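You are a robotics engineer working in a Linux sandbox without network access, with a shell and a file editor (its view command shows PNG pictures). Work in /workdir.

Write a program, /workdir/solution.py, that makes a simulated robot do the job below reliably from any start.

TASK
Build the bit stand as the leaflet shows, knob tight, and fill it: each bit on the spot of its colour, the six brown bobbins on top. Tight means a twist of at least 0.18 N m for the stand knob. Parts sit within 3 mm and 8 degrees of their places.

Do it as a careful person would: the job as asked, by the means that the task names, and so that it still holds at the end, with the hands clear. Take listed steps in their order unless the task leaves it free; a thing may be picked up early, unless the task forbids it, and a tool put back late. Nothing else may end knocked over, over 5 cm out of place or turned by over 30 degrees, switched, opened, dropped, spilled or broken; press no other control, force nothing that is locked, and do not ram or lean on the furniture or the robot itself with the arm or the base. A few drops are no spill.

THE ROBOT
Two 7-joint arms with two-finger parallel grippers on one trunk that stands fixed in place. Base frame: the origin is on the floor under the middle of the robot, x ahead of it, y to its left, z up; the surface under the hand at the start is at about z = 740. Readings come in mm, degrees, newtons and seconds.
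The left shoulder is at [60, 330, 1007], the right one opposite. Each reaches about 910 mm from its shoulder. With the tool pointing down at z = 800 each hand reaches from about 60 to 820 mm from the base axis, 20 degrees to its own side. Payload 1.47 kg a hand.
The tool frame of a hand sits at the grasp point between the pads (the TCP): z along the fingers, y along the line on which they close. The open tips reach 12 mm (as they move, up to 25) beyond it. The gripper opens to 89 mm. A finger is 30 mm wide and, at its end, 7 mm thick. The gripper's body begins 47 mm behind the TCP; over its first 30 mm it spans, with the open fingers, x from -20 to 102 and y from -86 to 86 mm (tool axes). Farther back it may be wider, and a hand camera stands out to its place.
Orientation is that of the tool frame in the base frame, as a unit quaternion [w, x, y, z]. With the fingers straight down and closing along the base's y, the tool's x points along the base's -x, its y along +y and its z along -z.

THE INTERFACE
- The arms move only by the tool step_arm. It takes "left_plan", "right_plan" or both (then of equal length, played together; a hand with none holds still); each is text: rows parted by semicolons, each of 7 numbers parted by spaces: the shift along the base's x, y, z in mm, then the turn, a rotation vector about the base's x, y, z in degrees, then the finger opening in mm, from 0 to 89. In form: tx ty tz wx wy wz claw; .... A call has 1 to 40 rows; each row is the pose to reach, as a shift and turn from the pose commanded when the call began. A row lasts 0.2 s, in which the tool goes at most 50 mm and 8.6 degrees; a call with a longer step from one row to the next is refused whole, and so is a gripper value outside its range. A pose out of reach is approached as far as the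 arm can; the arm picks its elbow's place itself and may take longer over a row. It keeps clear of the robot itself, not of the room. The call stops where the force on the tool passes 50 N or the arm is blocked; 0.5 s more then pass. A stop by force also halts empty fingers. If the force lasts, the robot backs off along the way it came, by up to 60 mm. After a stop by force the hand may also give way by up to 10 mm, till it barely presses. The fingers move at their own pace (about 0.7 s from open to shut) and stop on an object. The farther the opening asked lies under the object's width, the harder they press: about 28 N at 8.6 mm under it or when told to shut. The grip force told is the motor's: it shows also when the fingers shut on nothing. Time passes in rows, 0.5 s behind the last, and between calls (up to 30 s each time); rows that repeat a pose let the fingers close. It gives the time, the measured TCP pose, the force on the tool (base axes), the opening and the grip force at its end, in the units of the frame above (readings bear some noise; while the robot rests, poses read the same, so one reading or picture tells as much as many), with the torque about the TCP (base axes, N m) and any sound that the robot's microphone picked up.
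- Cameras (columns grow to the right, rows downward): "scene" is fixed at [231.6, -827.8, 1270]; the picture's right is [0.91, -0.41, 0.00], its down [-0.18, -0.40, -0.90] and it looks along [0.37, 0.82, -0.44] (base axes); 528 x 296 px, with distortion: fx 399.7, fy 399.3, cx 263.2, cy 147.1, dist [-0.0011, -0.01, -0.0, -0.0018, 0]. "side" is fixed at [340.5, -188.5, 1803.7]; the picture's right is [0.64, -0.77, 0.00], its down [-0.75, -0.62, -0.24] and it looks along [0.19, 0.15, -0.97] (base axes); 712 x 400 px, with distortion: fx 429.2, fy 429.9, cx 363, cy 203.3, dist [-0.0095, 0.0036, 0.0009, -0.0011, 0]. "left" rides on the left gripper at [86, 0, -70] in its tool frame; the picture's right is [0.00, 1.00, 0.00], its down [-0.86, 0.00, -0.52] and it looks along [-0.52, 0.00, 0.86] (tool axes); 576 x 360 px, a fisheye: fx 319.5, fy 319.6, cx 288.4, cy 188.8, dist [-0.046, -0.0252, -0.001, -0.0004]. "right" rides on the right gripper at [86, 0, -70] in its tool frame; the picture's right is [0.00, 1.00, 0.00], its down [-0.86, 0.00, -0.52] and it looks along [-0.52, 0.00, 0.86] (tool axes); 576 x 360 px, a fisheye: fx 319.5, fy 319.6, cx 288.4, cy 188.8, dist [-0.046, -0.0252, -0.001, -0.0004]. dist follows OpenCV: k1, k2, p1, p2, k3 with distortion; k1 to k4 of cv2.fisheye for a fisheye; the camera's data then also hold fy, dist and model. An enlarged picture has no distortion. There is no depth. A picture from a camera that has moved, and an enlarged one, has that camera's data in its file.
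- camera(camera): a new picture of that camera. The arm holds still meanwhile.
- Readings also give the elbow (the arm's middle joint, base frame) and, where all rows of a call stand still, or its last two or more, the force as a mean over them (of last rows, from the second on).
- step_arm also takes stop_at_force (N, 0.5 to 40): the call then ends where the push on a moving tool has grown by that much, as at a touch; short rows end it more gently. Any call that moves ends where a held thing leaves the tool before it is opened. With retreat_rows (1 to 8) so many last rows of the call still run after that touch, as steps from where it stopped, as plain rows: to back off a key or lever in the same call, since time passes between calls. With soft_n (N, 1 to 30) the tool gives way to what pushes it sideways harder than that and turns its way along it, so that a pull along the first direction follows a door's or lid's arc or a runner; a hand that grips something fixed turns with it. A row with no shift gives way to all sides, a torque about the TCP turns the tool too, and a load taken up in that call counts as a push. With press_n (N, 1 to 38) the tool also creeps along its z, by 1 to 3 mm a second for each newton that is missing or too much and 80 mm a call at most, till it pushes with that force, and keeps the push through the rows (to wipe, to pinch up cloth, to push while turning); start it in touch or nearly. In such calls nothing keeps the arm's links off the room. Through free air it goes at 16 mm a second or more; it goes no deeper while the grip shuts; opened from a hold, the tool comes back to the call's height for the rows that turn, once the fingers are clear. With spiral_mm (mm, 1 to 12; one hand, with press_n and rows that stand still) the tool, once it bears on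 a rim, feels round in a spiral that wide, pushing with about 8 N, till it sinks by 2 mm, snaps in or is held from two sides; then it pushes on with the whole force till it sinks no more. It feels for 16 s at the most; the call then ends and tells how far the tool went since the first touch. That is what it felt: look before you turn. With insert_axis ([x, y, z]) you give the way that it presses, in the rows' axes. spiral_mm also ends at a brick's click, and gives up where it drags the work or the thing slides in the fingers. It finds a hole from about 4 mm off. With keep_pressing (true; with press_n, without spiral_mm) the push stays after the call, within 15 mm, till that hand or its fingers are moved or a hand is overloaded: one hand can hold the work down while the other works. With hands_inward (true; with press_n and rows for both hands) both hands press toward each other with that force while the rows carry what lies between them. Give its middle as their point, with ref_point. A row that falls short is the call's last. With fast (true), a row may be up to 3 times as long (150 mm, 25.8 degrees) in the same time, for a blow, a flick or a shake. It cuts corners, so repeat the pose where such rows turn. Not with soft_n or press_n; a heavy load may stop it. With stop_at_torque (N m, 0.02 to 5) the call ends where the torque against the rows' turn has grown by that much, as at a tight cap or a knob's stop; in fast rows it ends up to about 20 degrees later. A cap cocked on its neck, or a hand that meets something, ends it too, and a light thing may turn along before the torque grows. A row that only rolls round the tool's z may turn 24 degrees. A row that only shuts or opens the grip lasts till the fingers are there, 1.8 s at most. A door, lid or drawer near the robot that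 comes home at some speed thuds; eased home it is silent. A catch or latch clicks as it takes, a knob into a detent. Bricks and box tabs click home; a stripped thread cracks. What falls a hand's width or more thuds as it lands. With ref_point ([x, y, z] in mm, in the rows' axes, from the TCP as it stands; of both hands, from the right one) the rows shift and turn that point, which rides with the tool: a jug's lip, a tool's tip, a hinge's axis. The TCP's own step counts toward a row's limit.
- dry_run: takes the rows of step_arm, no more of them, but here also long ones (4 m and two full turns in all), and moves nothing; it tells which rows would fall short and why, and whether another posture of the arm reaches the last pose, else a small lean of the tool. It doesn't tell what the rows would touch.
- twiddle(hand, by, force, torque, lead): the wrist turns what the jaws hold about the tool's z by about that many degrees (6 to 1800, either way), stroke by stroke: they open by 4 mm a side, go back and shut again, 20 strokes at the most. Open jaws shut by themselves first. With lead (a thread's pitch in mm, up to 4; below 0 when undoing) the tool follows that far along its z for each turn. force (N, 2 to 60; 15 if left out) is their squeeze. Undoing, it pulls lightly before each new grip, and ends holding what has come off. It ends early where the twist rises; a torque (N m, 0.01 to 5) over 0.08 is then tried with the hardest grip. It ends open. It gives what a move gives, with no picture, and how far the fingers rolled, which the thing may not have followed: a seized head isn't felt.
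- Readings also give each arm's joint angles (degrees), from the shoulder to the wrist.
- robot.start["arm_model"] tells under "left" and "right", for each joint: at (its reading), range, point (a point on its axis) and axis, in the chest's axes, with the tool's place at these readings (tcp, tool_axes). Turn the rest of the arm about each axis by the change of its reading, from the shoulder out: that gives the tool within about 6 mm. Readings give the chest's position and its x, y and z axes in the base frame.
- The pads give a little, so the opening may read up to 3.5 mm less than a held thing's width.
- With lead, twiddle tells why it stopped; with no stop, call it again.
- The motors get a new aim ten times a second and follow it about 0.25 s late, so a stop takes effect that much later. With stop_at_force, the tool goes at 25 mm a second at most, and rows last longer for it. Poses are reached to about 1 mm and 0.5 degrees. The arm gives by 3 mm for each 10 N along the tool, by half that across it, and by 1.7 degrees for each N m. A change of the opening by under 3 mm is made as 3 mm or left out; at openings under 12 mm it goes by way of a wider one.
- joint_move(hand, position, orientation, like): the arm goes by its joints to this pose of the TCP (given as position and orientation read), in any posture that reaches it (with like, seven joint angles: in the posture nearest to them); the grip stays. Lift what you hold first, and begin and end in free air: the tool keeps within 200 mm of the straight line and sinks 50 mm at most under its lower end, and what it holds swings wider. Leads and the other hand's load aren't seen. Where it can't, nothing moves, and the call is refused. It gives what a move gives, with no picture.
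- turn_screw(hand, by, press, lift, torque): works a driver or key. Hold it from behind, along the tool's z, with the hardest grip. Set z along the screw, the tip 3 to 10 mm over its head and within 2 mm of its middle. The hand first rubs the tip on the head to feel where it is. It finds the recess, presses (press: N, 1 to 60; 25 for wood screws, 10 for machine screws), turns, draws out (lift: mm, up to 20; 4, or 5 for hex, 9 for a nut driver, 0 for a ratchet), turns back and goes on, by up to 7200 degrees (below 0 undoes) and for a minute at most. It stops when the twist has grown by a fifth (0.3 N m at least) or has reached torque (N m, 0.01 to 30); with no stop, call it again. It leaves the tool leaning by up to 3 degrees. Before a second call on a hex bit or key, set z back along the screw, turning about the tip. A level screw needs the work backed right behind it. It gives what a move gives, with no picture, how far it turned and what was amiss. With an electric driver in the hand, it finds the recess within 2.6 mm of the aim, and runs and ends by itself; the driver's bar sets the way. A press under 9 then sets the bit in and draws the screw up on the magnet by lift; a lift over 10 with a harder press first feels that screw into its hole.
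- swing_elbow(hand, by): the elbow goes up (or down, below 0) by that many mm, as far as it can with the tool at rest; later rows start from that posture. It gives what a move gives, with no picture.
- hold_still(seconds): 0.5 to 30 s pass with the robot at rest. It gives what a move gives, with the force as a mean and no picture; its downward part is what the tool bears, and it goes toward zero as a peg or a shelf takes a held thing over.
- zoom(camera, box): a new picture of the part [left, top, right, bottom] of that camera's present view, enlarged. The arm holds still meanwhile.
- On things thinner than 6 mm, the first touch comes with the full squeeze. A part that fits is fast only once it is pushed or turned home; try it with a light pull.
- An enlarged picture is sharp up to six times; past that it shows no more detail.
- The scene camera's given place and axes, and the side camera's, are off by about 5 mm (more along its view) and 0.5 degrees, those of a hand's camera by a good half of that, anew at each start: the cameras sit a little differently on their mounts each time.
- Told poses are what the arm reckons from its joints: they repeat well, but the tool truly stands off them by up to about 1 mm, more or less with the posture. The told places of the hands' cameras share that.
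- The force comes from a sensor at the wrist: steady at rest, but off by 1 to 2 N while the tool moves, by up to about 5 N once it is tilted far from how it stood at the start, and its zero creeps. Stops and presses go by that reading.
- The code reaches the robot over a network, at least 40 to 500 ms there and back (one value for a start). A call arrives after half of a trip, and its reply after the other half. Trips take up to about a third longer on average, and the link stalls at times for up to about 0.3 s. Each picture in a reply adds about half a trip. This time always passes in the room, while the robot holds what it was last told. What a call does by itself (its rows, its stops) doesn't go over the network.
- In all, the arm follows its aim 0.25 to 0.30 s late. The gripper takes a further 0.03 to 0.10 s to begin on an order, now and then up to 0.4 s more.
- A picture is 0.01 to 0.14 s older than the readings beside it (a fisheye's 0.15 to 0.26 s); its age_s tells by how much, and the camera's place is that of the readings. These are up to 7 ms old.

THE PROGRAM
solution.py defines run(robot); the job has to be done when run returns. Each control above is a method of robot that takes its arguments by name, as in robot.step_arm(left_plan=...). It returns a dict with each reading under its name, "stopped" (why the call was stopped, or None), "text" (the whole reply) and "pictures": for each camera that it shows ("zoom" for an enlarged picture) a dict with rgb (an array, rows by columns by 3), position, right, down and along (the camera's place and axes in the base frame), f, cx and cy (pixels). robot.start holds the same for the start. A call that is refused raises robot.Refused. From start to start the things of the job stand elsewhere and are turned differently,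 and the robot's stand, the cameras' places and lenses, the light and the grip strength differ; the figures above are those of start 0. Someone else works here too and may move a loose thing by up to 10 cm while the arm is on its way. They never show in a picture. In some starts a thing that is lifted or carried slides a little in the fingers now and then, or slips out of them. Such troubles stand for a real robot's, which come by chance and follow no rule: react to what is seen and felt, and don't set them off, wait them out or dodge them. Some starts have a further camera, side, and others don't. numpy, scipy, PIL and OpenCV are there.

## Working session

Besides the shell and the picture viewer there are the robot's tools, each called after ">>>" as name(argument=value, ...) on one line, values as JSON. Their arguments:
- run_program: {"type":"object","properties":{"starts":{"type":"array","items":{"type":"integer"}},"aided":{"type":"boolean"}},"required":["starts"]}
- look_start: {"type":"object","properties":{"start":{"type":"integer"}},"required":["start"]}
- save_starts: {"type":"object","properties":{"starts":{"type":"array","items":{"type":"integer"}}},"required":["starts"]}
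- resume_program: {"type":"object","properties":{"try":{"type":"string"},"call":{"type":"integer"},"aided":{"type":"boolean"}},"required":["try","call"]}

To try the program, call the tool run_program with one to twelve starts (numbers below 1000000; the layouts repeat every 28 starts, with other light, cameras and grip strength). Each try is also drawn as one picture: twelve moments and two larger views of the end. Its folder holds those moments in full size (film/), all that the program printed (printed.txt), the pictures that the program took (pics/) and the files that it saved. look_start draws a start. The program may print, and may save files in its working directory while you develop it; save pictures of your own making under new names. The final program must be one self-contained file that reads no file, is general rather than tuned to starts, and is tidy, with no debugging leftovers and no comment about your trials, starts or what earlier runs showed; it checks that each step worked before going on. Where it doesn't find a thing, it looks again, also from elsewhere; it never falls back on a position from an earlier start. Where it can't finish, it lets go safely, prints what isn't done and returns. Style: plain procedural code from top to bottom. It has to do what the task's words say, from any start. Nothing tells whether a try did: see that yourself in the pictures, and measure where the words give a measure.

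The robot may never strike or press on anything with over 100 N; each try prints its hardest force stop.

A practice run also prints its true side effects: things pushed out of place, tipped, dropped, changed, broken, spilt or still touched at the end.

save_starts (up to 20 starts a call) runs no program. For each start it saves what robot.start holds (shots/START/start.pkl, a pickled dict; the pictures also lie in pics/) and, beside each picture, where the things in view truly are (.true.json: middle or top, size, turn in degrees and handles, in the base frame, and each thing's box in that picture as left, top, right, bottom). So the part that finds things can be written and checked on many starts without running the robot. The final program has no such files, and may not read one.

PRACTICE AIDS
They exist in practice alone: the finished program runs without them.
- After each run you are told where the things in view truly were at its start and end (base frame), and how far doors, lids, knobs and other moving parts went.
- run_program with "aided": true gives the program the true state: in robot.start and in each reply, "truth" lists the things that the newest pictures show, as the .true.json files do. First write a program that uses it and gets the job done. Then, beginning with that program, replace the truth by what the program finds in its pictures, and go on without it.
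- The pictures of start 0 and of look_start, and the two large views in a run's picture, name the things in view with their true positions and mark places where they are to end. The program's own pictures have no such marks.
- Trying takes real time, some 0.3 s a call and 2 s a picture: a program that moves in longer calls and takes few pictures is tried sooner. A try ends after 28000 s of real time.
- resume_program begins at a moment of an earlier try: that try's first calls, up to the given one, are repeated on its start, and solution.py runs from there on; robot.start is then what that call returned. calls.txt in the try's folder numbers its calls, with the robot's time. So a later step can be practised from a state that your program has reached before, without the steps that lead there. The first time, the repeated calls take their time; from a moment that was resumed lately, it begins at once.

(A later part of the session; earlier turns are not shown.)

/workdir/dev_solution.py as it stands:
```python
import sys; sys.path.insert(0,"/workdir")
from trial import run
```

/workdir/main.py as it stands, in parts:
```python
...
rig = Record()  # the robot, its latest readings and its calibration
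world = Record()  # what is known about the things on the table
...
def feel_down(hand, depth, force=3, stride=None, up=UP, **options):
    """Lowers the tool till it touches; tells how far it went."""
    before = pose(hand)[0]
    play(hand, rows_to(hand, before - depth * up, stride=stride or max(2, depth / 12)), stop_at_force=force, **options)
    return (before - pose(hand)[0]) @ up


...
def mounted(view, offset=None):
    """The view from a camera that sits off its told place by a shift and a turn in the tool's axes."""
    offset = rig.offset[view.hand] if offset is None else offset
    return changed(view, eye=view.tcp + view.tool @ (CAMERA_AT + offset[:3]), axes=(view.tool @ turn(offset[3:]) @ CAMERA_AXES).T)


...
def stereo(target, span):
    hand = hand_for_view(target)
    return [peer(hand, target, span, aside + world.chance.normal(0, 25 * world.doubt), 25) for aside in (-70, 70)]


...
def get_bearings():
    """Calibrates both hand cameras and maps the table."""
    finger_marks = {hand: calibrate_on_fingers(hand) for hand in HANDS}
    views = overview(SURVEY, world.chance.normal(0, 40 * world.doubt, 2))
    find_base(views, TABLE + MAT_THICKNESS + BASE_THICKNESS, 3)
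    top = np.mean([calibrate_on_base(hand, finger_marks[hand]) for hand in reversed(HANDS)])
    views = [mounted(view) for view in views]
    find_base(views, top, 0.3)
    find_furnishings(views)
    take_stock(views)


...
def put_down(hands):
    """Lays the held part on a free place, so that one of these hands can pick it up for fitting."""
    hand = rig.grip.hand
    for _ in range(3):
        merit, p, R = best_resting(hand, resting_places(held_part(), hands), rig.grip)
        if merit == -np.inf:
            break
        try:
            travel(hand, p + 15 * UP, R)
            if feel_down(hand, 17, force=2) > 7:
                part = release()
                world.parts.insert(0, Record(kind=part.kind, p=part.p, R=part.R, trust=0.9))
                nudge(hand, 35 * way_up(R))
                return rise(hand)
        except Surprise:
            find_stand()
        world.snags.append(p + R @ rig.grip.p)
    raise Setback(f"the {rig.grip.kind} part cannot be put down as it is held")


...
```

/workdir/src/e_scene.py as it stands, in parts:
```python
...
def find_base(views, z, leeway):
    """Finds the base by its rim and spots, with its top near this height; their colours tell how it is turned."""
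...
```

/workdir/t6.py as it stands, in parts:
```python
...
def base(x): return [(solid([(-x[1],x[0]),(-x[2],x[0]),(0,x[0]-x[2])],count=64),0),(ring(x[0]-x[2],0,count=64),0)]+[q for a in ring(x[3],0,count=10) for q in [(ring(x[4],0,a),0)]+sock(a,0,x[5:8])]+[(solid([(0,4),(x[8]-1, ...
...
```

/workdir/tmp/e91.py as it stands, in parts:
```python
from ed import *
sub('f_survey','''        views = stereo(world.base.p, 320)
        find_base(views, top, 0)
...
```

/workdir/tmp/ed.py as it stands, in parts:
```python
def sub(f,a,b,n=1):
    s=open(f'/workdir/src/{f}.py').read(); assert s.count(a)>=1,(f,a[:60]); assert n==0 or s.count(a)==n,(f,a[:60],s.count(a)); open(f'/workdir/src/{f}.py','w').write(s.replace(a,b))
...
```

```bash
cd /workdir && cat src/b_arm.py && cat trial.py
```

```text
# ---------------------------------------------------------------- arms

def connect(robot):
    start = robot.start
    rig.robot, rig.readings, rig.grip, rig.busy = robot, dict(start), None, None
    rig.claw = {hand: min(start[hand + "_grip_width"], 89) for hand in HANDS}
    rig.lens = {hand: start["pictures"].get(hand) or robot.camera(camera=hand)["pictures"][hand] for hand in HANDS}
    rig.offset = {hand: np.zeros(6) for hand in HANDS}
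    rig.wood = {hand: np.array([0.14, -0.25]) for hand in HANDS}
    rig.arm = {}
    chest, chest_axes = np.array(start["chest position"]), np.array(start["chest axes"])
    for hand in HANDS:
        model = start["arm_model"][hand]
        rig.arm[hand] = Record(
            at=np.array(model["at"]), range=np.array(model["range"]), points=chest + model["point"] @ chest_axes,
            axes=unit(model["axis"] @ chest_axes), tcp=chest + model["tcp"] @ chest_axes,
            tool=(model["tool_axes"] @ chest_axes).T)


def shoulder(hand):
    return rig.arm[hand].points[0]


def side_of(hand):
    return 1 if hand == "left" else -1


def other(hand):
    return "left" if hand == "right" else "right"


def pose(hand):
    w, x, y, z = rig.readings[hand + "_orientation"]
    return np.array(rig.readings[hand + "_position"], float), Rotation.from_quat([x, y, z, w]).as_matrix()


def opening(hand):
    return rig.readings[hand + "_grip_width"]


def load(hand):
    return -rig.readings[hand + "_ft_force"][2]


def forward(hand, joints):
    """For rows of joint angles: the tool's poses, and a point and an axis for every joint."""
    arm = rig.arm[hand]
    turns = turn(((joints - arm.at)[..., None] * arm.axes).reshape(-1, 3)).reshape(-1, 7, 3, 3)
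    R, shift = np.tile(np.eye(3), (len(joints), 1, 1)), 0
    points, axes = [], []
    for i in range(7):
        points.append(R @ arm.points[i] + shift)
        axes.append(R @ arm.axes[i])
        R = R @ turns[:, i]
        shift = points[i] - R @ arm.points[i]
    return R @ arm.tcp + shift, R @ arm.tool, np.stack(points, 1), np.stack(axes, 1)


def postures(hand, p, R):
    """Elbow-up joint angles for rows of tool poses, and how many degrees each leaves to spare (below 0: out of reach)."""
    arm = rig.arm[hand]
    p, R = np.reshape(p, (-1, 3)), np.reshape(R, (-1, 3, 3))
    joints = np.tile([0.0, 15, 0, 100, 0, 55, 0], (len(p), 1))
    joints[:, 0] = arm.axes[0, 2] * azimuth(p - WRIST * R[:, :, 2] - shoulder(hand))
    stiffness = np.array([0, 0, 0.3, 0, 0.1, 0])
    for i in range(32):
        tcp, tool, points, axes = forward(hand, joints)
        miss = np.hstack([(p - tcp) / 300, np.cross(tool[:, :, 2], R[:, :, 2])])
        tilts = np.cross(tool[:, None, :, 2], np.cross(axes, tool[:, None, :, 2]))
        J = np.concatenate([np.cross(axes, tcp[:, None] - points) / 300, tilts], 2)[:, :6]
        JJ = J @ J.transpose(0, 2, 1)
        pull = -np.radians(joints[:, :6]) * stiffness * (i < 24)
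        wish = J @ miss[..., None] + 1e-3 * pull[..., None]
        change = np.degrees(np.linalg.solve(JJ + 1e-3 * np.eye(6), wish)[..., 0])
        joints[:, :6] += change * np.minimum(1, 20 / (np.abs(change).max(1, keepdims=True) + 1e-9))
    tcp, tool, points, axes = forward(hand, joints)
    joints[:, 6] = np.sum(turn_between(tool, R) * axes[:, 6], 1)
    spare = np.minimum(joints - arm.range[:, 0], arm.range[:, 1] - joints).min(1)
    elbow = (points[:, 3] - shoulder(hand)) * [1, side_of(hand), 1]
    behind = np.where(elbow[:, 0] < 30, 32 - elbow[:, 1], 99)  # the elbow stays off what is behind and beside the shoulder
    across = np.minimum(length(flat(points[:, 5] - shoulder(other(hand)))) - 300, side_of(hand) * points[:, 5, 1] + 260) / 3
    spare = np.min([spare, joints[:, 3] - 27, behind, across], 0)
    missed = (length(p - tcp) > 1) | (np.sum(tool[:, :, 2] * R[:, :, 2], 1) < 0.9999)
    return joints, np.where(missed, -99, spare)


def command(name, **arguments):
    try:
        reply = getattr(rig.robot, name)(**arguments)
    except rig.robot.Refused as refusal:
        raise Setback(f"{name} was refused: {refusal}")
    rig.readings.update(reply)
    return reply


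def play(hand, rows, **options):
    """Plays rows of (shift, turn) at the present opening; tells why the call stopped, if it did."""
    plan = "; ".join(" ".join(f"{v:.3f}" for v in [*row, rig.claw[hand]]) for row in rows)
    stopped = command("step_arm", **{hand + "_plan": plan}, **options)["stopped"]
    if stopped and "left the tool" in stopped:
        raise Setback("the part slipped out of the fingers")
    return stopped


def bump(hand):
    """Notes the pose in which the hand met something, so that it comes from another side next time."""
    world.bumps.append(pose(hand))
    raise Surprise(f"the {hand} hand met something on its way")


def arrive(hand, p, stopped):
    if stopped:
        bump(hand)
    if length(pose(hand)[0] - p) > 6:
        raise Surprise(f"the {hand} hand did not get where it was sent")


def rows_to(hand, p, R=None, stride=40.0):
    p0, R0 = pose(hand)
    whole = np.r_[p - p0, np.zeros(3) if R is None else turn_between(R0, R)]
    count = int(np.clip(np.ceil(max(length(whole[:3]) / stride, length(whole[3:]) / 8)), 1, 40))
    return np.outer(np.arange(1, count + 1) / count, whole)


def glide(hand, p, R=None, **options):
    """Moves the tool along a straight line; goes on once if it falls short, as it does after a push."""
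    stopped = play(hand, rows_to(hand, p, R), **options)
    if not stopped and length(pose(hand)[0] - p) > 2.5:
        stopped = play(hand, rows_to(hand, p, R), **options)
    arrive(hand, p, stopped)


def nudge(hand, shift, **options):
    glide(hand, pose(hand)[0] + shift, **options)


def feel_down(hand, depth, force=3, stride=None, up=UP, **options):
    """Lowers the tool till it touches; tells how far it went."""
    before = pose(hand)[0]
    play(hand, rows_to(hand, before - depth * up, stride=stride or max(2, depth / 12)), stop_at_force=force, **options)
    return (before - pose(hand)[0]) @ up


def set_claw(hand, width):
    rig.claw[hand] = float(np.clip(width, 0, 89))
    play(hand, np.zeros((3, 6)))


def swing(hand, goal, p=None, R=None, splits=3):
    """Goes to a posture by the joints. Where the tool would sag or stray on the way, goes by a raised halfway posture."""
    path = np.linspace(rig.readings[hand + "_joint angles"], goal, 11)
    tcps, tools = forward(hand, path)[:2]
    strays = tcps - np.linspace(tcps[0], tcps[-1], 11)
    if splits == 0 or (strays[:, 2].min() > -30 and length(strays).max() < 150):
        x, y, z, w = Rotation.from_matrix(tools[-1] if R is None else R).as_quat().tolist()
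        position = (tcps[-1] if p is None else p).tolist()
        try:
            reply = command("joint_move", hand=hand, position=position, orientation=[w, x, y, z], like=goal.tolist())
        except Setback:
            if splits == 0:
                raise
        else:
            if reply["stopped"]:
                raise Setback(f"the {hand} arm was stopped on its way: {reply['stopped']}")
            return
    halfways = path[5] + np.outer(np.arange(-20, 21), [0, 0.6, 0, 0.8, 0, 0, 0])
    swing(hand, halfways[np.abs(forward(hand, halfways)[0][:, 2] - tcps[[0, -1], 2].mean() - 15).argmin()], splits=splits - 1)
    swing(hand, goal, p, R, splits - 1)


def joint_move(hand, p, R):
    joints, spare = postures(hand, p, R)
    if spare[0] < 3:
        raise Setback(f"a pose is out of the {hand} arm's reach")
    swing(hand, joints[0], p, R)


def above(hand, p, R, share=1.0):
    """The point at this share of the way up to cruising height; that way bends inward where the arm would be stretched."""
    lift = np.maximum(CRUISE - p[..., 2:], 0) * UP
    reach = p + lift - WRIST * R[..., 2] - shoulder(hand)
    return p + share * lift - share ** 2 * np.clip(length(reach) - 700, 0, 0.4 * length(lift))[..., None] * unit(flat(reach))


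def climb(hand, p, R, shares, **options):
    """Follows the way up from a pose, or down to it."""
    points = np.array([above(hand, p, R, share) for share in shares])
    arrive(hand, points[-1], play(hand, np.c_[points - pose(hand)[0], 0 * points], **options))


def rise(hand):
    if pose(hand)[0][2] < CRUISE - 15:
        climb(hand, *pose(hand), np.linspace(0, 1, 7)[1:])


def park(hand):
    """Takes the hand to its side of the table, from where its camera overlooks the stand."""
    p, inward = np.array([450, 495 * side_of(hand), 1015]), unit([0.3, -side_of(hand), 0])
    if length(pose(hand)[0] - p) > 20:
        rise(hand)
        joint_move(hand, p, frame(0.5 * inward - UP, -inward))


def travel(hand, p, R):
    """Goes up, over and carefully down to a pose, with the other arm out of the way unless it is at work."""
    if rig.busy != other(hand):
        park(other(hand))
    rise(hand)
    joint_move(hand, above(hand, p, R), R)
    if p[2] < CRUISE - 1:
        climb(hand, p, R, np.linspace(1, 0, 7)[1:], stop_at_force=5)
"dev wrapper around main: logs, keeps annotated pictures and a pickle of state per call"
import sys; sys.path.insert(0,'/workdir')
from dev import *
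import dev, main as M, copy
import json
OPT=json.load(open('/workdir/opt.json'))
MAIN=[None]
def nice(x):
    if isinstance(x,M.Record): return '<'+' '.join(f'{k}={nice(v) if k!="R" else nice(v[:,2])}' for k,v in vars(x).items() if k in('kind','p','R','score','lean','touch','hand'))+'>'
    if isinstance(x,(list,tuple)): return '['+', '.join(nice(v) for v in x[:8])+']'
    if isinstance(x,float): return '%.2f'%x
    if isinstance(x,np.ndarray) and x.shape==(3,3): return 'z'+str(x[:,2])
    return str(x)
def hook(robot):
    depth=[0]; pend=[]
    def flush():
        while pend:
            v,name=pend.pop(0); keep(name,v.dbg); del v.dbg
    look0=M.look
    def look(hand,target,span,**k):
        v=look0(hand,target,span,**k); v.n=robot.n; v.box=[rgb_of(v)]; v.name=f'{robot.n:04d}_{sys._getframe(1).f_code.co_name}'; save(v); return v
    def save(v):
        os.makedirs('dbg',exist_ok=True); cv2.imwrite(f'dbg/{v.name}.jpg',v.box[0],[cv2.IMWRITE_JPEG_QUALITY,85])
    M.look=look
    fit0=M.fit
    def fit(views,shape,p,R,ways,screens=(),scales=(1,.3,.1)):
        r=fit0(views,shape,p,R,ways,screens,scales); who=sys._getframe(1).f_code.co_name
        if who=='refit': who=sys._getframe(2).f_code.co_name
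        if who not in('detect','find_tier','measure_tier','<genexpr>','seen_in_seat','find_slab','find_leaflet'):
            print(f'      fit {who} n{[v.n for v in views][-3:]} d{r[0]-p} t{M.turn_between(R,r[1])} s{r[2]:.2f}')
            v=views[-1]; v.k=getattr(v,'k',0)+1; draw(v,shape,r[0],r[1],v.box[0],[(0,255,0),(0,0,255),(255,255,0),(255,0,255)][(v.k-1)%4],screens); save(v)
        return r
    M.fit=fit
    def wrap(name,after=None):
        f=getattr(M,name)
        def g(*a,**k):
            t=time.time(); r=f(*a,**k); 
            if after: after(r,a,time.time()-t)
            return r
        setattr(M,name,g)
    def stock(r,a,t):
        print(f'   stock {t:.1f}s',' '.join(f'{p.kind}{p.score*100:.0f}@{p.p[0]:.0f},{p.p[1]:.0f},{p.p[2]:.0f}/{p.R[2,2]:.1f}' for p in r if p.score>.55))
        for v in a[0]:
            for p in r:
                if p.score>.55: draw(v,M.SHAPES[p.kind],p.p,p.R,v.box[0])
            save(v)
    wrap('take_stock',stock)
    wrap('plan_fitting',lambda r,a,t:print(f'   plan_fitting {t:.1f}s',nice(a[0]),nice(r)))
    wrap('plan_shifting',lambda r,a,t:print(f'   plan_shifting {t:.1f}s',nice(r)))
    wrap('seen_in_seat',lambda r,a,t:print('      seat',a[1].kind,r and (r.p-a[1].p,round(r.score,2))) or r and [ (draw(v,M.SHAPES[r.kind],r.p,r.R,v.box[0]),save(v)) for v in a[0]])
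    def versus(part,hand,tag):
        ts=[t for t in M.rig.readings.get('truth',[]) if NAME.get(t.get('name'))==part.kind]
        if not ts: return
        t=min(ts,key=lambda t:np.linalg.norm(np.array(t['centre'])-part.p)); tip,Rt=true_pose(t); p,R=M.pose(hand)
        c=np.array(t['centre']); z=Rt[:,2]
        alts=[np.array([a*z[0],a*z[1],b*z[2]]) for a in(1,-1) for b in(1,-1)]; z=max(alts,key=lambda v:v@part.R[:,2])
        tip=c-z*t['size'][2]/2; waist=tip+M.WAIST[part.kind]*z
        print(f'      TRUE {tag} {part.kind} tip err(tool) {(tip-M.lower_end(part))@R} waist err {(waist-part.p)@R} axis true {z@R} est {part.R[:,2]@R} raw {t["centre"]} {t["yaw"]} {t["tilt"]}')
    wrap('check_grip',lambda r,a,t:(print('      grip',nice(M.rig.grip),'side' if len(a)>1 and a[1] is not None else ''),versus(M.held_part(),M.rig.grip.hand,'grip')))
    wrap('hover_over',lambda r,a,t:versus(r,a[1],'hover'))
    wrap('take_hold',lambda r,a,t:versus(M.held_part(),M.rig.grip.hand,'hold'))
    wrap('calibrate_on_base',lambda r,a,t:print('   cal',a[0],M.rig.offset[a[0]],M.rig.wood[a[0]],r))
    f0=M.feel_down
    def feel_down(*a,**k):
        r=f0(*a,**k); L=sys._getframe(1).f_locals
        if 'mouth' in L: print('      sunk',L['mouth']-M.held_tip())
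        return r
    M.feel_down=feel_down
    w0=M.work_on
    def work_on(job):
        print(f'=== {job.name} call {robot.n} t{M.rig.readings["t"]:.0f} real {time.time()-T0:.0f} cpu {time.process_time():.0f}')
        os.makedirs('state',exist_ok=True); pickle.dump((vars(M.world),{k:v for k,v in vars(M.rig).items() if k in('offset','wood','claw','grip','busy')}),open(f'state/{robot.n}.pkl','wb'))
        try: return w0(job)
        except M.Setback: raise
        except Exception: print('BUG',traceback.format_exc()); raise
    M.work_on=work_on
    wrap('beside_socket',lambda r,a,t:print('      beside',r))
    s0=M.sight_tip
    def sight_tip(views,*a,**k):
        pickle.dump((M.rig.grip,[v.n for v in views],M.opening(M.rig.grip.hand),dict(M.rig.offset),dict(M.rig.wood)),open(f'state/tip{robot.n}.pk','wb'))
        b=M.lower_end(M.rig.grip); s0(views,*a,**k); print('      tip',M.lower_end(M.rig.grip)-b); versus(M.held_part(),M.rig.grip.hand,'tip')
    M.sight_tip=sight_tip
    r0=M.review
    def review():
        print(f'=== review call {robot.n}'); r0()
    M.review=review
    wrap('unseat_for',lambda r,a,t:print(f'   unseat_for {t:.1f}s',r))
    wrap('plan_shove',lambda r,a,t:print(f'   plan_shove {t:.1f}s',nice(r)))
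    drops=OPT.get('drops',{}).get(str(start_no()),[]); i0=M.insert_bit
    def insert_bit(job,R):
        k=sum(j.done for j in M.world.jobs)
        if k in drops:
            drops.remove(k); hand=M.rig.grip.hand; m=M.mouth_of(M.seat_of(job))
            M.travel(hand,*M.upright_at(m+M.SIGHTING*M.UP+.35*M.flat(M.world.base.p-m),R))
            print('TEST DROP'); M.set_claw(hand,M.rig.grip.width+12); M.set_claw(hand,0)
        return i0(job,R)
    M.insert_bit=insert_bit
    l0=M.let_go; count=[0]
    def let_go():
        count[0]+=1; l0()
        if count[0]>=OPT.get('setbacks',12): raise Cut('too many setbacks')
    M.let_go=let_go
    robot.deadline=T0+OPT.get('real',3000)
def staged(what,kind=None):
    "stage a hard case, then run the job for it"
    import numpy as np
    W=M.world
    def lay(part,places,leans,drop):
        best=None
        for hand in M.HANDS:
            for merit,grip,p,R in M.grasps(hand,part,leans):
                m,q,Q=M.best_resting(hand,places,grip,part)
                if m>-np.inf and (best is None or m+merit>best[0]): best=(m+merit,hand,grip,p,R,q,Q)
        _,hand,grip,p,R,q,Q=best
        M.pick(M.hover_over(part,hand,grip,p,R),hand,grip); M.forget(part)
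        _,q,Q=M.best_resting(hand,places,M.rig.grip)
        M.travel(hand,q,Q); M.release(); M.set_claw(hand,grip.width+drop); M.nudge(hand,-70*Q[:,2]); M.rise(hand); print('STAGED',q,Q[:,2])
    def do_jobs():
        W.last_seen=None
        if what=='repeat':
            for k in kind:
                job=M.job_of(k)
                if job.done:
                    bit=M.seat_of(job); grasp=M.thought_away([job],lambda:M.plan_shifting(bit,M.resting_places(bit,M.HANDS)))
                    print('=== UNSEAT'); M.attempt(M.lay_aside,bit,grasp,job,times=1); M.let_go() if M.rig.grip else None
                job.rounds=job.setbacks=0; M.pursue(job)
            raise Cut('test over')
        if what=='tier':
            M.pursue(M.job_of('spacer')); part=M.locate('tier'); spots,_=M.free_spots(part)
            Rs=M.spin(np.arange(0,360,30))@M.turn([0,103,0])
            rows=[(-i,M.at_height(s,M.ground(s)+48),R@M.spin(r)) for i,s in enumerate(spots[:4]) for R in Rs for r in (0,180)]
            lay(part,tuple(map(np.array,zip(*rows))),[40,45,50,-40,-45,-50],65); job=M.job_of('tier'); job.setbacks=1
        elif what=='tierdrop':
            M.pursue(M.job_of('spacer')); job=M.job_of('tier'); f0=M.find_rod
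            def find_rod(job,R):
                M.find_rod=f0; hand=M.rig.grip.hand; p,R=M.upright_at(W.base.p+(M.ROD_HEIGHT+22)*M.UP,R)
                M.travel(hand,p-kind*M.unit(M.flat(R[:,0])),R); print('TEST DROP'); M.set_claw(hand,30); M.set_claw(hand,0); raise M.Setback('dropped')
            M.find_rod=find_rod
        else:
            part=M.locate(kind); y=W.leaflet.p[1]+OPT['gutter_y'].get(str(start_no()),100)
            edge=W.mat.p[0]+155; print('gutter',edge,W.leaflet.p)
            rows=[(0,np.array([(edge+W.leaflet.p[0])/2+1,y,W.table+z]),M.frame([0,k,0],M.UP)@M.spin(r)) for z in (24,30) for k in(-1,1) for r in range(0,360,15)]
            lay(part,tuple(map(np.array,zip(*rows))),M.CARRYING_LEANS,6); job=M.job_of(kind)
        last=W.last_seen
        while not job.done and job.rounds<M.MOST_ROUNDS:
            p0=M.work_on
            def w(job): 
                if not job.rounds>1: W.last_seen=last
                return p0(job)
            M.work_on=w; M.pursue(job); M.work_on=p0
        raise Cut('test over: done=%s'%job.done)
    M.do_jobs=do_jobs
def resume(robot,tag,n):
    import off
    now=robot.start; robot.n=n; c0=M.connect
    def connect(r):
        r.start=pickle.load(open(f'/workdir/shots/{tag.split("_")[1]}/start.pkl','rb')); c0(r); M.rig.readings.update(now)
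    M.connect=connect; M.get_bearings=lambda: off.restore(tag,n)
def run(robot):
    global T0; T0=time.time()
    robot=begin(robot); hook(robot)
    if str(start_no()) in OPT.get('tests',{}): staged(*OPT['tests'][str(start_no())])
    if OPT.get('resume'): resume(robot,*OPT['resume'])
    try: (MAIN[0] or M.run)(robot)
    except (Exception,Cut): print(traceback.format_exc())
    print(f'END calls {robot.n} real {time.time()-T0:.0f} cpu {time.process_time():.0f}')
```

```bash
cd /workdir && cat src/g_plan.py
```

```text
# ---------------------------------------------------------------- what the hand must keep clear of

FINGER_BOXES = np.array([  # from and to along the tool's x, y (outward from the pad) and z
    [-16, 16, 0, 7, -15.5, 25], [-8, 8, 7, 14, -15.5, 17], [-15, 15, 2, 18, -47, -15],
    [-8, 8, 2, 31, -47, -18], [-9, 9, 2, 52, -60, -34]])
BODY_BOXES = np.array([
    [-26, 26, 0, 54, -80, -45], [-41, 41, 0, 58, -290, -78], [-56, -30, 0, 16, -120, -77],
    [73, 118, 0, 18, -106, -58], [38, 93, 0, 18, -125, -85]])
FINGER_GAP = 2.5  # on each side of a part while the hand is open
STAND_OFF = 130.0  # from which the hand comes in to hold the base
SIGHTING = 42.0  # height of a bit's tip over its socket when that is first sighted


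def skin(profile, centre=(0, 0), spacing=4.0):
    """Points all over the flank of a turned body."""
    heights, radii = np.transpose(profile)
    levels = np.linspace(heights[0], heights[-1], int(np.ptp(heights) / spacing) + 2)
    radii = np.interp(levels, heights, radii)
    return np.vstack([ring(radius, z, centre, int(2 * np.pi * radius / spacing) + 2) for z, radius in zip(levels, radii)])


def posts_skin(feet):
    return np.vstack([skin([(foot[2] + 6, 4.9), (foot[2] + SOCKET_HEIGHT, 4.9)], foot, 6.5) for foot in feet])


def slab_rim(size, spacing):
    points = grid(*(np.linspace(-side / 2, side / 2, int(side / spacing)) for side in size), [0]).reshape(-1, 3)
    return points[(np.abs(points[:, :2]) >= np.array(size) / 2).any(1)]


SKINS = {kind: [skin(profile) for profile in profiles] for kind, profiles in PROFILES.items()}
SKINS["tier"][0] = np.vstack([ring(45, -46, count=50), ring(45, -35, count=70), posts_skin(TIER_SOCKETS - 46 * UP)]
                             + [ring(radius, -35, count=radius) for radius in range(15, 42, 6)])
BASE_SKIN = np.vstack([ring(BASE_RADIUS, -1, count=140), posts_skin(BASE_SOCKETS), skin([(0, 4), (ROD_HEIGHT, 4)])])
LEAFLET_SKIN = grid(np.r_[0:40:8, 40:298:16], np.linspace(-210, 210, 61), [1]).reshape(-1, 3)


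def obstacles(without=None):
    """Points on everything near the table. Beyond the mat's ends there may be clutter, except right around the part left out."""
    clutter = placed(world.mat, grid(np.arange(-260, 200, 18), np.r_[-560:-400:18, 416:580:18], [20, 42]).reshape(-1, 3))
    points = [clutter if without is None else clutter[length(flat(clutter - without.p)) > 60]]
    points += [placed(world.base, BASE_SKIN), placed(world.mat, slab_rim(MAT_SIZE, 8))]
    points += [placed(rack, np.vstack([slab_rim(rack.size, 5), posts_skin(rack.posts)])) for rack in world.racks]
    points += [snag + ring(20, 0) for snag in world.snags]
    points += [placed(part, np.vstack(SKINS[part.kind])) for part in fitted() + loose_parts() if part is not without]
    if world.leaflet:
        points.append(placed(world.leaflet, LEAFLET_SKIN))
    return np.vstack(points)


def hand_boxes(width):
    """The hand as boxes on one side of its middle, with the fingers anywhere from open to shut on this width."""
    fingers = FINGER_BOXES + np.array([0, 0, width / 2, width / 2 + FINGER_GAP * (width > 0), 0, 0])
    return np.vstack([fingers, BODY_BOXES]).reshape(-1, 3, 2)


def ground_gap(p, R, width):
    """For rows of tool poses, how far the hand stays above the ground."""
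    boxes = hand_boxes(width)
    tips = [(side * (12 + 4 * np.sin(a)), y, 21 + 4 * np.cos(a))
            for side in (-1, 1) for y in boxes[0, 1] for a in (0, 0.52, 1.05, 1.57)]
    points = np.vstack([tips] + [grid(*box).reshape(-1, 3) for box in boxes[1:]])
    points = np.vstack([points, points * [1, -1, 1]])
    points = p[:, None] + points @ R.transpose(0, 2, 1)
    gaps = points[..., 2] - world.base.p[2]
    low = gaps < 5
    gaps[low] = points[low, 2] - ground(points[low])
    return gaps.min(1)


def way_up(R):
    """The way up in the plane of the pads, along which an open hand comes to a part and leaves."""
    return unit(UP - R[..., 1] * R[..., 2:, 1])


def air_merit(p, R, width, points):
    """For rows of tool poses, 0 to 3 by how far the hand keeps from these points on its way down; minus infinity if too near."""
    gaps, upward = np.full(len(p), 6.0), np.einsum("nij,ni->nj", R, way_up(R)) if width else R[:, 2]
    for box in hand_boxes(width):
        corners = p[:, None] + grid(box[0], [-box[1, 1], box[1, 1]], box[2]).reshape(-1, 3) @ R.transpose(0, 2, 1)
        near = points[(points > corners.min((0, 1)) - [20, 20, 6]).all(1) & (points < corners.max((0, 1)) + [20, 20, 40]).all(1)]
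        rows = np.flatnonzero(gaps > 0)
        local = ((near - p[rows, None]) @ R[rows]).astype(np.float32)
        for lift in (0, 11, 22, 35):
            x, y, z = np.moveaxis(local - lift * upward[rows, None].astype(np.float32), 2, 0)
            squares = sum(np.maximum(np.abs(v - np.float32(ends.mean())) - np.float32(np.ptp(ends) / 2), 0) ** 2
                          for v, ends in zip((x, np.abs(y), z), box))
            gaps[rows] = np.minimum(gaps[rows], np.sqrt(squares.min(1, initial=36)))
    repeats = sum((length(flat(p - there)) < 40) * np.maximum(R[:, :, 2] @ tool[:, 2] - 0.8, 0) for there, tool in world.bumps)
    return np.where(gaps > 0.6, 3 * np.sqrt(gaps / 6) - 20 * repeats, -np.inf)


def reach_merit(hand, p, R):
    """For rows of tool poses, 0 to 2 by how freely the arm gets there from cruising height; minus infinity where it cannot."""
    if len(p) == 0:
        return np.zeros(0)
    joints, spare = postures(hand, np.vstack([p, above(hand, p, R)]), np.vstack([R, R]))
    spare = spare.reshape(2, -1).min(0)
    smooth = np.abs(joints[:len(p)] - joints[len(p):]).max(1) < 75
    bent = np.minimum(np.abs(joints[:len(p), 5]), 15) / 15  # a straight wrist makes small moves unsteady
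    return np.where((spare > 8) & smooth, np.minimum(spare, 25) / 25 + bent, -np.inf)


def pose_merit(hand, p, R, width, points, fall):
    """For rows of tool poses, how well the open hand fits there, if need be this much higher; and its positions then."""
    lift = np.maximum(1 - ground_gap(p, R, width), 0)
    p = p + np.outer(lift, UP)
    merit = np.where((R[:, 2, 2] < -0.35) & (lift <= fall), 0, -np.inf)
    rows = np.flatnonzero(merit == 0)
    merit[rows] = reach_merit(hand, p[rows], R[rows])
    for rows in np.array_split(np.flatnonzero(merit >= 0), np.sum(merit >= 0) // 60 + 1):
        if len(rows):
            merit[rows] += air_merit(p[rows], R[rows], width, points)
    return merit - lift / 3, p


# ---------------------------------------------------------------- choosing grips and places
# A grip is the pose of a part in the tool's frame, and the point of the part that the pads touch. At a lean of 0 the tool
# points down the part's axis; at a lean above 0 the part's lower end points to the camera's side.

FITTING_LEANS = {"spacer": (25, 30, 35), "tier": (0, 10, 20), "knob": (0,)} | {colour: (20, 25, 30, 35) for colour in HEADS}
CARRYING_LEANS = np.arange(-165, 181, 15)
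PAD_SPOTS = grid([-13, -11, -9, -6, 0, 6, 9, 11, 13], [0], [22, 21, 20, 18.5, 17, 14]).reshape(-1, 3)
FITTING_SPOTS = {"spacer": PAD_SPOTS[PAD_SPOTS[:, 0] < -5],  # the rod must pass behind the hand
                 "knob": PAD_SPOTS[PAD_SPOTS[:, 0] == 0]}  # the wrist must turn about its axis
SHANK_SPOTS = PAD_SPOTS[(np.abs(PAD_SPOTS).sum(1) < 32) & (PAD_SPOTS[:, 2] < 22)]  # a thin shank slips off the pads' corners
SHANK_STATIONS = (-12, -19, -27)
ROLLS = np.r_[0:360:15, -7.5, 7.5, -22.5, 22.5, 172.5, 187.5, 157.5, 202.5]


def grip_of(kind, lean, spot=(-11, 0, 18.5), station=0.0):
    """The grip in which the pads' spot bears on the part this far above its waist."""
    R = turn([0, 180 + lean, 0])
    width = 2 * SHANK if station else girth(kind)
    return Record(kind=kind, p=spot - station * R[:, 2], R=R, lean=lean, touch=station * UP, width=width)


def tool_poses(p, R, grip):
    """The tool poses that hold the gripped part at rows of poses."""
    R = R @ grip.R.T
    return p - R @ grip.p, R


def grasps(hand, part, leans, stations=(0.0,), spots=PAD_SPOTS):
    """The ways to pick the part up, as (merit, grip, tool position, tool rotation); the best one for each lean and station."""
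    ends = (1, -1) if part.kind == "spacer" else (1,)
    rolls = np.vstack([frame(end * part.R[:, 2], [1e-3, 2e-4, -1]) @ spin(ROLLS) for end in ends])
    others, found = obstacles(without=part), []
    for station in stations:
        own = SKINS[part.kind][1 if station else 0] if station or part.kind == "tier" else np.empty((0, 3))
        points = np.vstack([others, placed(part, own)])
        grips = [grip_of(part.kind, lean, 17 * UP, station) for lean in leans]
        R, touch = np.vstack([rolls @ grip.R.T for grip in grips]), part.p + station * part.R[:, 2]
        reach = np.where((R[:, 2, 2] < -0.4) & (np.abs(R[:, 2, 1]) < 0.55), 0, -np.inf)
        reach[reach == 0] = reach_merit(hand, touch - R[reach == 0] @ (17 * UP), R[reach == 0])
        for lean in leans:
            rows = np.flatnonzero((np.repeat(leans, len(rolls)) == lean) & (reach >= 0))
            i, k = grid(rows, range(len(spots))).reshape(-1, 2).astype(int).T
            p = touch - np.einsum("nij,nj->ni", R[i], spots[k])
            overlap = np.minimum(np.array([15, 23.5]) - np.abs(spots[k][:, ::2]), 9)
            merit = reach[i] - np.sum(6 / overlap, 1) - 2 * np.abs(R[i, 2, 1]) - 1.5 * (station != 0)
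            merit += world.chance.normal(0, world.doubt, len(i))
            rows = np.flatnonzero(ground_gap(p, R[i], grips[0].width) > 0.6)
            if len(rows):
                merit = merit[rows] + air_merit(p[rows], R[i[rows]], grips[0].width, points)
                best = rows[merit.argmax()]
                if merit.max() > -np.inf:
                    found.append((merit.max(), grip_of(part.kind, lean, spots[k[best]], station), p[best], R[i[best]]))
    return found


def rim_grasps(hand, tier):
    """The ways to pick the tier up between a socket's top and the underside of its disc, in the same form."""
    width = TIER_SOCKETS[0, 2] + SOCKET_HEIGHT
    grips = []
    for side, socket, slant in grid([-1, 1], range(6), [-25, 0, 25]).reshape(-1, 3):
        R = turn([0, slant, 0]) @ frame([0, side, 0], -UP) @ spin(-60 * socket)
        touch = at_height(TIER_SOCKETS[socket], width / 2 - WAIST["tier"])
        grips.append(Record(kind="tier", p=12 * UP - R @ touch, R=R, touch=touch, width=width))
    p, R = map(np.array, zip(*[tool_poses(tier.p, tier.R, grip) for grip in grips]))
    merit, p = pose_merit(hand, p, R, width, obstacles(without=tier), 0)
    return [(merit[i] - 5 * abs(grips[i].p[0]) / 45, grips[i], p[i], R[i]) for i in np.flatnonzero(merit > -np.inf)]


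def best_fitting(hand, job, grip, without=None):
    """The best way to hold the gripped part in its place on the stand, as (merit, tool position, tool rotation)."""
    seat = seat_of(job)
    angles = np.arange(0, 360, 5)
    p, R = tool_poses(seat.p, seat.R @ spin(angles), grip)
    points = obstacles(without)
    merit, p = pose_merit(hand, p, R, grip.width, points, 10)
    lift = ROD_HEIGHT - SEATS[job.kind] + 20 if job.kind in SEATS else SOCKET_HEIGHT + SIGHTING
    merit -= 5 * (postures(hand, p + lift * UP, R)[1] < 3)
    if job.kind == "tier":
        merit += 2 * (angles % 60 == 0)
    if job.kind in HEADS:
        mouth = mouth_of(seat)
        high = points[points[:, 2] > mouth[2] + 5] - mouth
        sight = unit(p + R @ CAMERA_AT - mouth)
        misses = np.sqrt(np.maximum(length(high) ** 2 - np.maximum(sight @ high.T, 0) ** 2, 0)).min(1, initial=8)
        merit += 3 * (misses / 8 - 1) - 6 * (misses < 4)  # the socket is to be in sight,
        merit += 3 * np.minimum(np.abs(R[:, 1, 1]) - 0.7, 0)  # and the bit from the side as well
    return merit.max(), p[merit.argmax()], R[merit.argmax()]


def free_spots(part):
    """Some roomy spots on and before the mat, the best first, with their merits; those near the part count for more."""
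    points = obstacles(without=part)
    spots = placed(world.mat, grid(np.arange(-235, 126, 30), np.arange(-270, 271, 30), [0]).reshape(-1, 3))
    room = np.array([length(flat(points - spot)).min() for spot in spots]) - (part.kind == "tier") * 30
    free = (room > 42) & (ground(spots) < world.mat.p[2] + 1)
    spots, merit = spots[free], np.minimum(room[free], 60) / 30 - length(flat(spots[free] - part.p)) / 300
    chosen = []
    for i in np.argsort(-merit):
        if len(chosen) < 8 and all(length(spots[i] - spots[k]) > 70 for k in chosen):
            chosen.append(i)
    if not chosen:
        raise Setback("there is no free place to put a part down")
    return spots[chosen], merit[chosen]


def resting_places(part, hands):
    """Free places and poses in which the part is easy to pick up anew with one of these hands, as rows of (merit, p, R)."""
    points, (spots, merit) = obstacles(without=part), free_spots(part)
    angles = np.arange(0, 360, 20)
    attitudes = [(frame(heading(angles), UP), 30, 0)] * (part.kind != "tier")
    attitudes += [(spin(angles), FITTING_LEANS[part.kind][0], 3)] * (part.kind in SEATS)
    if part.kind == "tier":  # stood aslant on its rim, it settles on its underside
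        attitudes += [(spin(angles) @ turn([0, -tilt, 0]), 0, -tilt / 15) for tilt in (30, 45)]
    places = []
    for R, lean, bonus in attitudes:
        i, k = grid(range(len(spots)), range(len(R))).reshape(-1, 2).astype(int).T
        p = at_height(spots[i], (ground(spots[i]) + depth_below(part.kind, R[k, :, 2]))[:, None])
        grip = grip_of(part.kind, lean)
        tools = tool_poses(p, R[k] @ spin(180), grip)
        ease = np.max([pose_merit(hand, *tools, grip.width, points, 2)[0] for hand in hands], 0)
        if bonus:
            ease = np.repeat(ease.reshape(-1, len(R)).max(1), len(R))
        total = merit[i] + ease + bonus
        best = [n for n in np.argsort(-total)[:40] if total[n] > -np.inf]
        places += [(total[n], p[n], R[k[n]] @ spin(roll)) for n in best for roll in (0, 180)]
    if not places:
        raise Setback("there is no free place to put a part down")
    return tuple(map(np.array, zip(*places)))


def best_resting(hand, places, grip, without=None):
    """The best way to put the gripped part down, as (merit, tool position, tool rotation)."""
    by_rim = abs(grip.R[1, 2]) > 0.7
    grip = changed(grip, R=frame(grip.R[:, 2], -grip.p if by_rim else np.cross([0, 1, 0], grip.R[:, 2])))
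    p, R = tool_poses(places[1], places[2], grip)
    merit, p = pose_merit(hand, p, R, grip.width, obstacles(without), 15)
    merit += places[0]
    return merit.max(), p[merit.argmax()], R[merit.argmax()]


def best_of(choices):
    """Of choices that begin with their merit, the rest of the best feasible one, or None."""
    best = max(choices, key=lambda choice: choice[0], default=[-np.inf])
    return best[1:] if best[0] > -np.inf else None


def plan_fitting(part, job):
    """The hands that can fit the part, and the best grasp that serves for that as it lies, if any."""
    hands, choices = set(), []
    for hand in HANDS:
        grips = [grip_of(part.kind, lean, (-9 * (lean > 0), 0, 17)) for lean in FITTING_LEANS[part.kind]]
        merits = {grip.lean: best_fitting(hand, job, grip, part)[0] for grip in grips}
        leans = [lean for lean, merit in merits.items() if merit > -np.inf]
        if leans:
            hands.add((max(merits.values()), hand))
            choices += [(merit + best_fitting(hand, job, grip, part)[0], hand, grip, p, R)
                        for merit, grip, p, R in grasps(hand, part, leans, spots=FITTING_SPOTS.get(part.kind, PAD_SPOTS))]
    if not hands:
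        raise Setback(f"no hand can reach the place of the {job.name}")
    return [hand for merit, hand in hands if merit > max(hands)[0] - 1.5], best_of(choices)


def carrying_grasps(part, by_shank):
    """The grasps that will do to move the part, as (merit, hand, grip, tool position, tool rotation), the best first."""
    where = (SHANK_STATIONS, SHANK_SPOTS) if by_shank else ()
    tipped = part.kind == "tier" and part.R[2, 2] < 0.5
    choices = [(merit, hand, *rest) for hand in HANDS
               for merit, *rest in (rim_grasps(hand, part) if tipped else grasps(hand, part, CARRYING_LEANS, *where))]
    return sorted(choices, key=lambda choice: -choice[0])


def plan_shifting(part, places):
    """The best grasp for putting the part down in one of these places, if any; by a bit's shank if its head is hemmed in."""
    rated = []
    for by_shank in range(1 + (part.kind in HEADS)):
        choices = carrying_grasps(part, by_shank)
        for merit, hand, grip, p, R in choices[:20]:
            ease = best_resting(hand, places, grip, part)[0]
            if ease > -np.inf:
                rated.append((merit + ease, hand, grip, p, R))
            if len(rated) >= 8 and part.kind in HEADS:
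                break
        if rated and choices and choices[0][0] > -1:
            break
    return best_of(rated)


def shut_hand_at(points, R):
    """For rows of tool rotations, the tool positions that put the lowest place of the shut fingers on these points."""
    tips = np.vstack([points for points, _ in finger_shape(0)]) @ R.transpose(0, 2, 1)
    lowest = tips[..., 2:] < tips[..., 2:].min(1, keepdims=True) + 0.5
    return points - np.sum(tips * lowest, 1) / lowest.sum(1)


def plan_steadying(hand):
    """The tool pose from which the shut fingers can press on the base's rim, clear of the hand that turns the knob."""
    angle, lean, roll = grid(np.arange(18, 360, 36), [45, 53, 60], [0, 90, 180, 270]).reshape(-1, 3).T
    outward = heading(angle) @ world.base.R.T
    R = frame(-outward * np.tan(np.radians(lean))[:, None] - UP, UP) @ spin(roll)
    p = shut_hand_at(world.base.p + (BASE_RADIUS - 8) * outward + 6 * UP, R)
    swept = pose(other(hand))[0] + skin([(-35, 45), (15, 50), (20, 85), (40, 85), (45, 130), (130, 130), (300, 90)], spacing=12)
    merit = pose_merit(hand, p, R, 0, np.vstack([obstacles(), swept]), 0)[0] + reach_merit(hand, p - STAND_OFF * R[:, :, 2], R)
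    merit += 5 * outward @ unit([-0.3, side_of(hand), 0])
    if merit.max() == -np.inf:
        raise Setback("the base cannot be held")
    return p[merit.argmax()], R[merit.argmax()]


def ways_out(part, others):
    """The best few pushes that take a part's head past these points to a less crowded place, as (merit, direction, distance)."""
    floor = part.p[2] - depth_below(part.kind, part.R[:, 2])
    near = others[(others[:, 2] > floor + 3) & (others[:, 2] < floor + 40)]
    steps, found = np.arange(0, 440, 6), []
    for way in heading(azimuth(world.mat.R[:, 0]) + np.arange(0, 360, 15)):
        path = part.p + np.outer(steps, way)
        gaps = length(near[:, :2] - path[:, None, :2]) - girth(part.kind) / 2
        level = (ground(path) <= max(floor + 3, ground(part.p))) & ~behind_leaflet(path)
        passable = np.cumprod((gaps.min(1, initial=99) > gaps[0].min(initial=1) - 3.5) & level)
        crowding = 0.01 + np.sum(np.maximum(1 - gaps / 20, 0) ** 2, 1)
        relief = passable * (1 - crowding / crowding[0])
        merit = np.where(relief > 0.2, 8 * relief - steps / 50 - 8 * (relief < 0.35), -np.inf)
        if merit.max() > -np.inf:
            found.append((merit.max() + world.chance.normal(0, world.doubt), way, min(steps[merit.argmax()], 90)))
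    return sorted(found, key=lambda push: -push[0])[:8]


def bite(p, R, point, way):
    """For rows of tool poses, how far above their ends the shut fingers meet this point when they move along the way."""
    local = (point - np.outer(np.arange(70), way) - p[:, None]) @ R
    abreast = (np.abs(local[..., :2]) < [15, 7]).all(2)
    return np.where(abreast.any(1), 25 - local[range(len(p)), abreast.argmax(1), 2], -np.inf)


def plan_shove(part):
    """A stroke of the shut fingers that frees a hemmed-in part, as (hand, start, rotation, stroke)."""
    others, own, head = obstacles(without=part), placed(part, np.vstack(SKINS[part.kind])), placed(part, SKINS[part.kind][-1])
    low, high = head[:, 2].min() + 2, head[:, 2].max() - 2.5
    styles = grid([-15, 0, 20], [-50, -35, -20, 0, 20, 35, 50], range(0, 360, 90), range(-6, 7, 2))
    lean, sideways, roll, aside = styles.reshape(-1, 4).T
    choices = []
    for gain, way, distance in ways_out(part, others):
        axes = np.array([way, np.cross(UP, way)])
        R = frame(np.tan(np.radians([lean, sideways])).T @ axes - UP, way) @ spin(roll)
        behind = part.p + np.c_[((head - part.p) @ way).min() - 4 - np.where(roll % 180, 12, 18), aside] @ axes
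        p, stroke = shut_hand_at(at_height(behind, low), R), (distance + 8) * way
        for hand in HANDS:
            merit, raised = pose_merit(hand, p, R, 0, np.vstack([others, own]), high - low)
            depth = bite(raised, R, part.p, way)
            merit = np.where(depth > part.p[2] - high, merit + np.minimum(depth, 5) - 4 - np.abs(aside) / 9, -np.inf)
            for share in np.linspace(0, 1, 2 + distance // 30)[1:]:
                rows = np.flatnonzero(merit > -np.inf)
                if len(rows):
                    on_the_way = pose_merit(hand, raised[rows] + share * stroke, R[rows], 0, others, 0.5)[0]
                    merit[rows] += np.minimum(on_the_way - 4, 0) / (1 + distance // 30)
            merit -= roll % 180 == 0
            choices.append((merit.max() + gain, hand, raised[merit.argmax()], R[merit.argmax()], stroke))
    return best_of(choices)
```

```bash
cd /workdir/tmp && cat ed.py && cat > e131.py <<'E'
from ed import *
sub('f_survey','''    views = [mounted(view) for view in views]
    find_base(views, top, 0.3)
''','''    views = [mounted(view) for view in views]
    find_base(views, top, 0.3)
    find_base(stereo(world.base.p, 320), top, 3)
    find_base(views, world.base.p[2], 0)
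''')
sub('h_act','''    """Lays the held part on a free place, so that one of these hands can pick it up for fitting."""
    hand = rig.grip.hand
    for _ in range(3):
''','''    """Lays the held part on a free place, so that one of these hands can pick it up for fitting.
    One early touch means that something is in the way there; another one, that the part hangs lower than was thought."""
    hand = rig.grip.hand
    for failures in range(3):
''')
sub('h_act','''            if feel_down(hand, 17, force=2) > 7:
''','''            if feel_down(hand, 17, force=2) > 7 or failures:
''')
E
python e131.py; cd ..; python build.py; grep -n "def find_base" -A32 src/e_scene.py; cat t84.py
```

```text
def sub(f,a,b,n=1):
    s=open(f'/workdir/src/{f}.py').read(); assert s.count(a)>=1,(f,a[:60]); assert n==0 or s.count(a)==n,(f,a[:60],s.count(a)); open(f'/workdir/src/{f}.py','w').write(s.replace(a,b))
def cut(f,name,new):
    "replace a top-level def"
    import re
    s=open(f'/workdir/src/{f}.py').read(); m=re.search(r'^def '+name+r'\(.*?(?=^\S|\Z)',s,re.S|re.M); assert m,name
    body=m[0]; tail=body[len(body.rstrip('\n')):]
    open(f'/workdir/src/{f}.py','w').write(s[:m.start()]+((new.strip('\n')+tail) if new else '')+s[m.end():])
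67:def find_base(views, z, leeway):
68-    """Finds the base by its rim and spots, with its top near this height; their colours tell how it is turned."""
69-    p, R = match_flat(views, BASE_SHAPE[:10] + [(ring(BASE_RADIUS, -1, count=90), 0)], z, range(0, 36, 2))
70-    views = showing(views, p + BASE_SOCKETS)
71-    p, R, _ = fit(views, BASE_SHAPE, p, R, freedom((2, 2, leeway), (0, 0, 1.5)))
72-    seen = {i: colours_at(views, p + R @ foot + ring(11, 0)) for i, foot in enumerate(BASE_SOCKETS) if views}
73-    seen = {i: np.median(tints, 0) for i, tints in seen.items() if len(tints) > 8}
74-    if len(seen) < 6:
75-        raise Setback("the base is not in sight")
76-    R = R @ spin(36 * np.argmin([sum(length(seen[i] - TINTS[SPOTS[i - k]]) for i in seen) for k in range(10)]))
77-    screens = [body for job in world.jobs if job.done for body in bodies(out_of(p, R, job))]
78-    p, R, score = fit(views, BASE_SHAPE, p, R, freedom((0.5, 0.5, 0), (0, 0, 0.5)), screens, scales=(1, 0.3))
79-    if score < 0.35:
80-        raise Setback("the base is not in sight")
81-    world.base = Record(p=p, R=R)
82-
83-
84-def find_slab(views, size, posts, z, angles):
85-    shape = [(slab(size, 0), 0)]
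86-    p, R = match_flat(views, shape, z, angles)
87-    p, R, _ = fit(views, shape + sockets_shape(posts), p, R, freedom((1.5, 1.5, 0), (0, 0, angles[1] - angles[0])))
88-    return Record(p=p, R=R, size=size, posts=posts)
89-
90-
91-def find_leaflet(views):
92-    """The leaflet's foot is where the table beyond the mat turns paper white."""
93-    paper = table_map(views, world.table, lambda view, image: 1.0 * (tint(view, image) @ [-1, 1] > 0.17)[..., None])[..., 0] > 0.5
94-    beyond = (MAP - world.mat.p) @ world.mat.R[:, 0] > MAT_SIZE[0] / 2 + 4
95-    patch = cv2.morphologyEx((paper & beyond).astype(np.uint8), cv2.MORPH_OPEN, np.ones((3, 5)))
96-    columns = np.flatnonzero(patch.sum(0) > 4)
97-    foot = MAP[patch.argmax(0)[columns], columns]
98-    world.leaflet = None
99-    if len(foot) > 100:
"measured base height in the review pictures of run 028, after replaying the calibration"
from off import *
import main as M, sys, pickle, os
def bearings(tag):
    f=f'tmp/bear_{tag}.pkl'; fake(0)
    if os.path.exists(f):
        w,r=pickle.load(open(f,'rb')); vars(world).update(w); vars(rig).update(r); return
    d=rundir(tag); zs=[int(l.split()[0]) for l in open(d+'/calls.txt') if l.split()[-1]=='zoom']; it=iter(zs)
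    world.jobs, world.parts, world.misses, world.snags, world.bumps = list_jobs(), [], [], [], []
    world.doubt, world.chance, world.stand_known = 0.0, np.random.default_rng(0), True
    keep={k:getattr(M,k) for k in('look','travel','set_claw','rise','take_stock')}
    def set_claw(h,w): rig.claw[h]=w; rig.readings[h+'_grip_width']=w
    M.look=lambda h,*a,**k: picture(tag,next(it),h,rig.claw[h]); M.travel=M.rise=M.take_stock=lambda *a:None; M.set_claw=set_claw
    get_bearings(); vars(M).update(keep)
    pickle.dump((vars(world),{k:v for k,v in vars(rig).items() if k in('offset','wood','claw','grip','busy')}),open(f,'wb'))
def zooms(tag):
    d=rundir(tag); zs=[int(l.split()[0]) for l in open(d+'/calls.txt') if l.split()[-1]=='zoom']
    fs=sorted(glob.glob(d+'/pics/*_zoom.json'),key=lambda f:int(f.split('/')[-1].split('_')[0]))
    return [(n,json.load(open(f))) for n,f in zip(zs,fs)]
if __name__=='__main__':
  for s in sys.argv[1:]:
    tag='28_'+s; bearings(tag); Z=zooms(tag); base=world.base; out=[]
    wide=[i for i in range(20,len(Z)-1) if all(abs(Z[k][1]['position'][2]-1085)<3 and 500<Z[k][1]['f']<640 and length(flat(np.array(Z[k][1]['position'])-base.p))<190 for k in(i,i+1)) and Z[i+1][0]-Z[i][0]==3]
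    for i in wide[:6]:
        best=None
        hand='left' if base.p[1]>-10 else 'right'
        views=[picture(tag,Z[k][0],hand,89) for k in(i,i+1)]; world.base=base
        try: find_base(views,base.p[2],3); out.append(f'{Z[i][0]}:{world.base.p-base.p}')
        except Setback as e: out.append(f'{Z[i][0]}:--')
    print(s,base.p,*out,flush=True)
```

```bash
cd /workdir && cp solution.py tmp/solution_run028.py && echo '{"real":6500,"setbacks":18}' > opt.json && cp dev_solution.py solution.py && python -c "import main" && awk 'length>130' main.py | head
```

```text
(no output)
```

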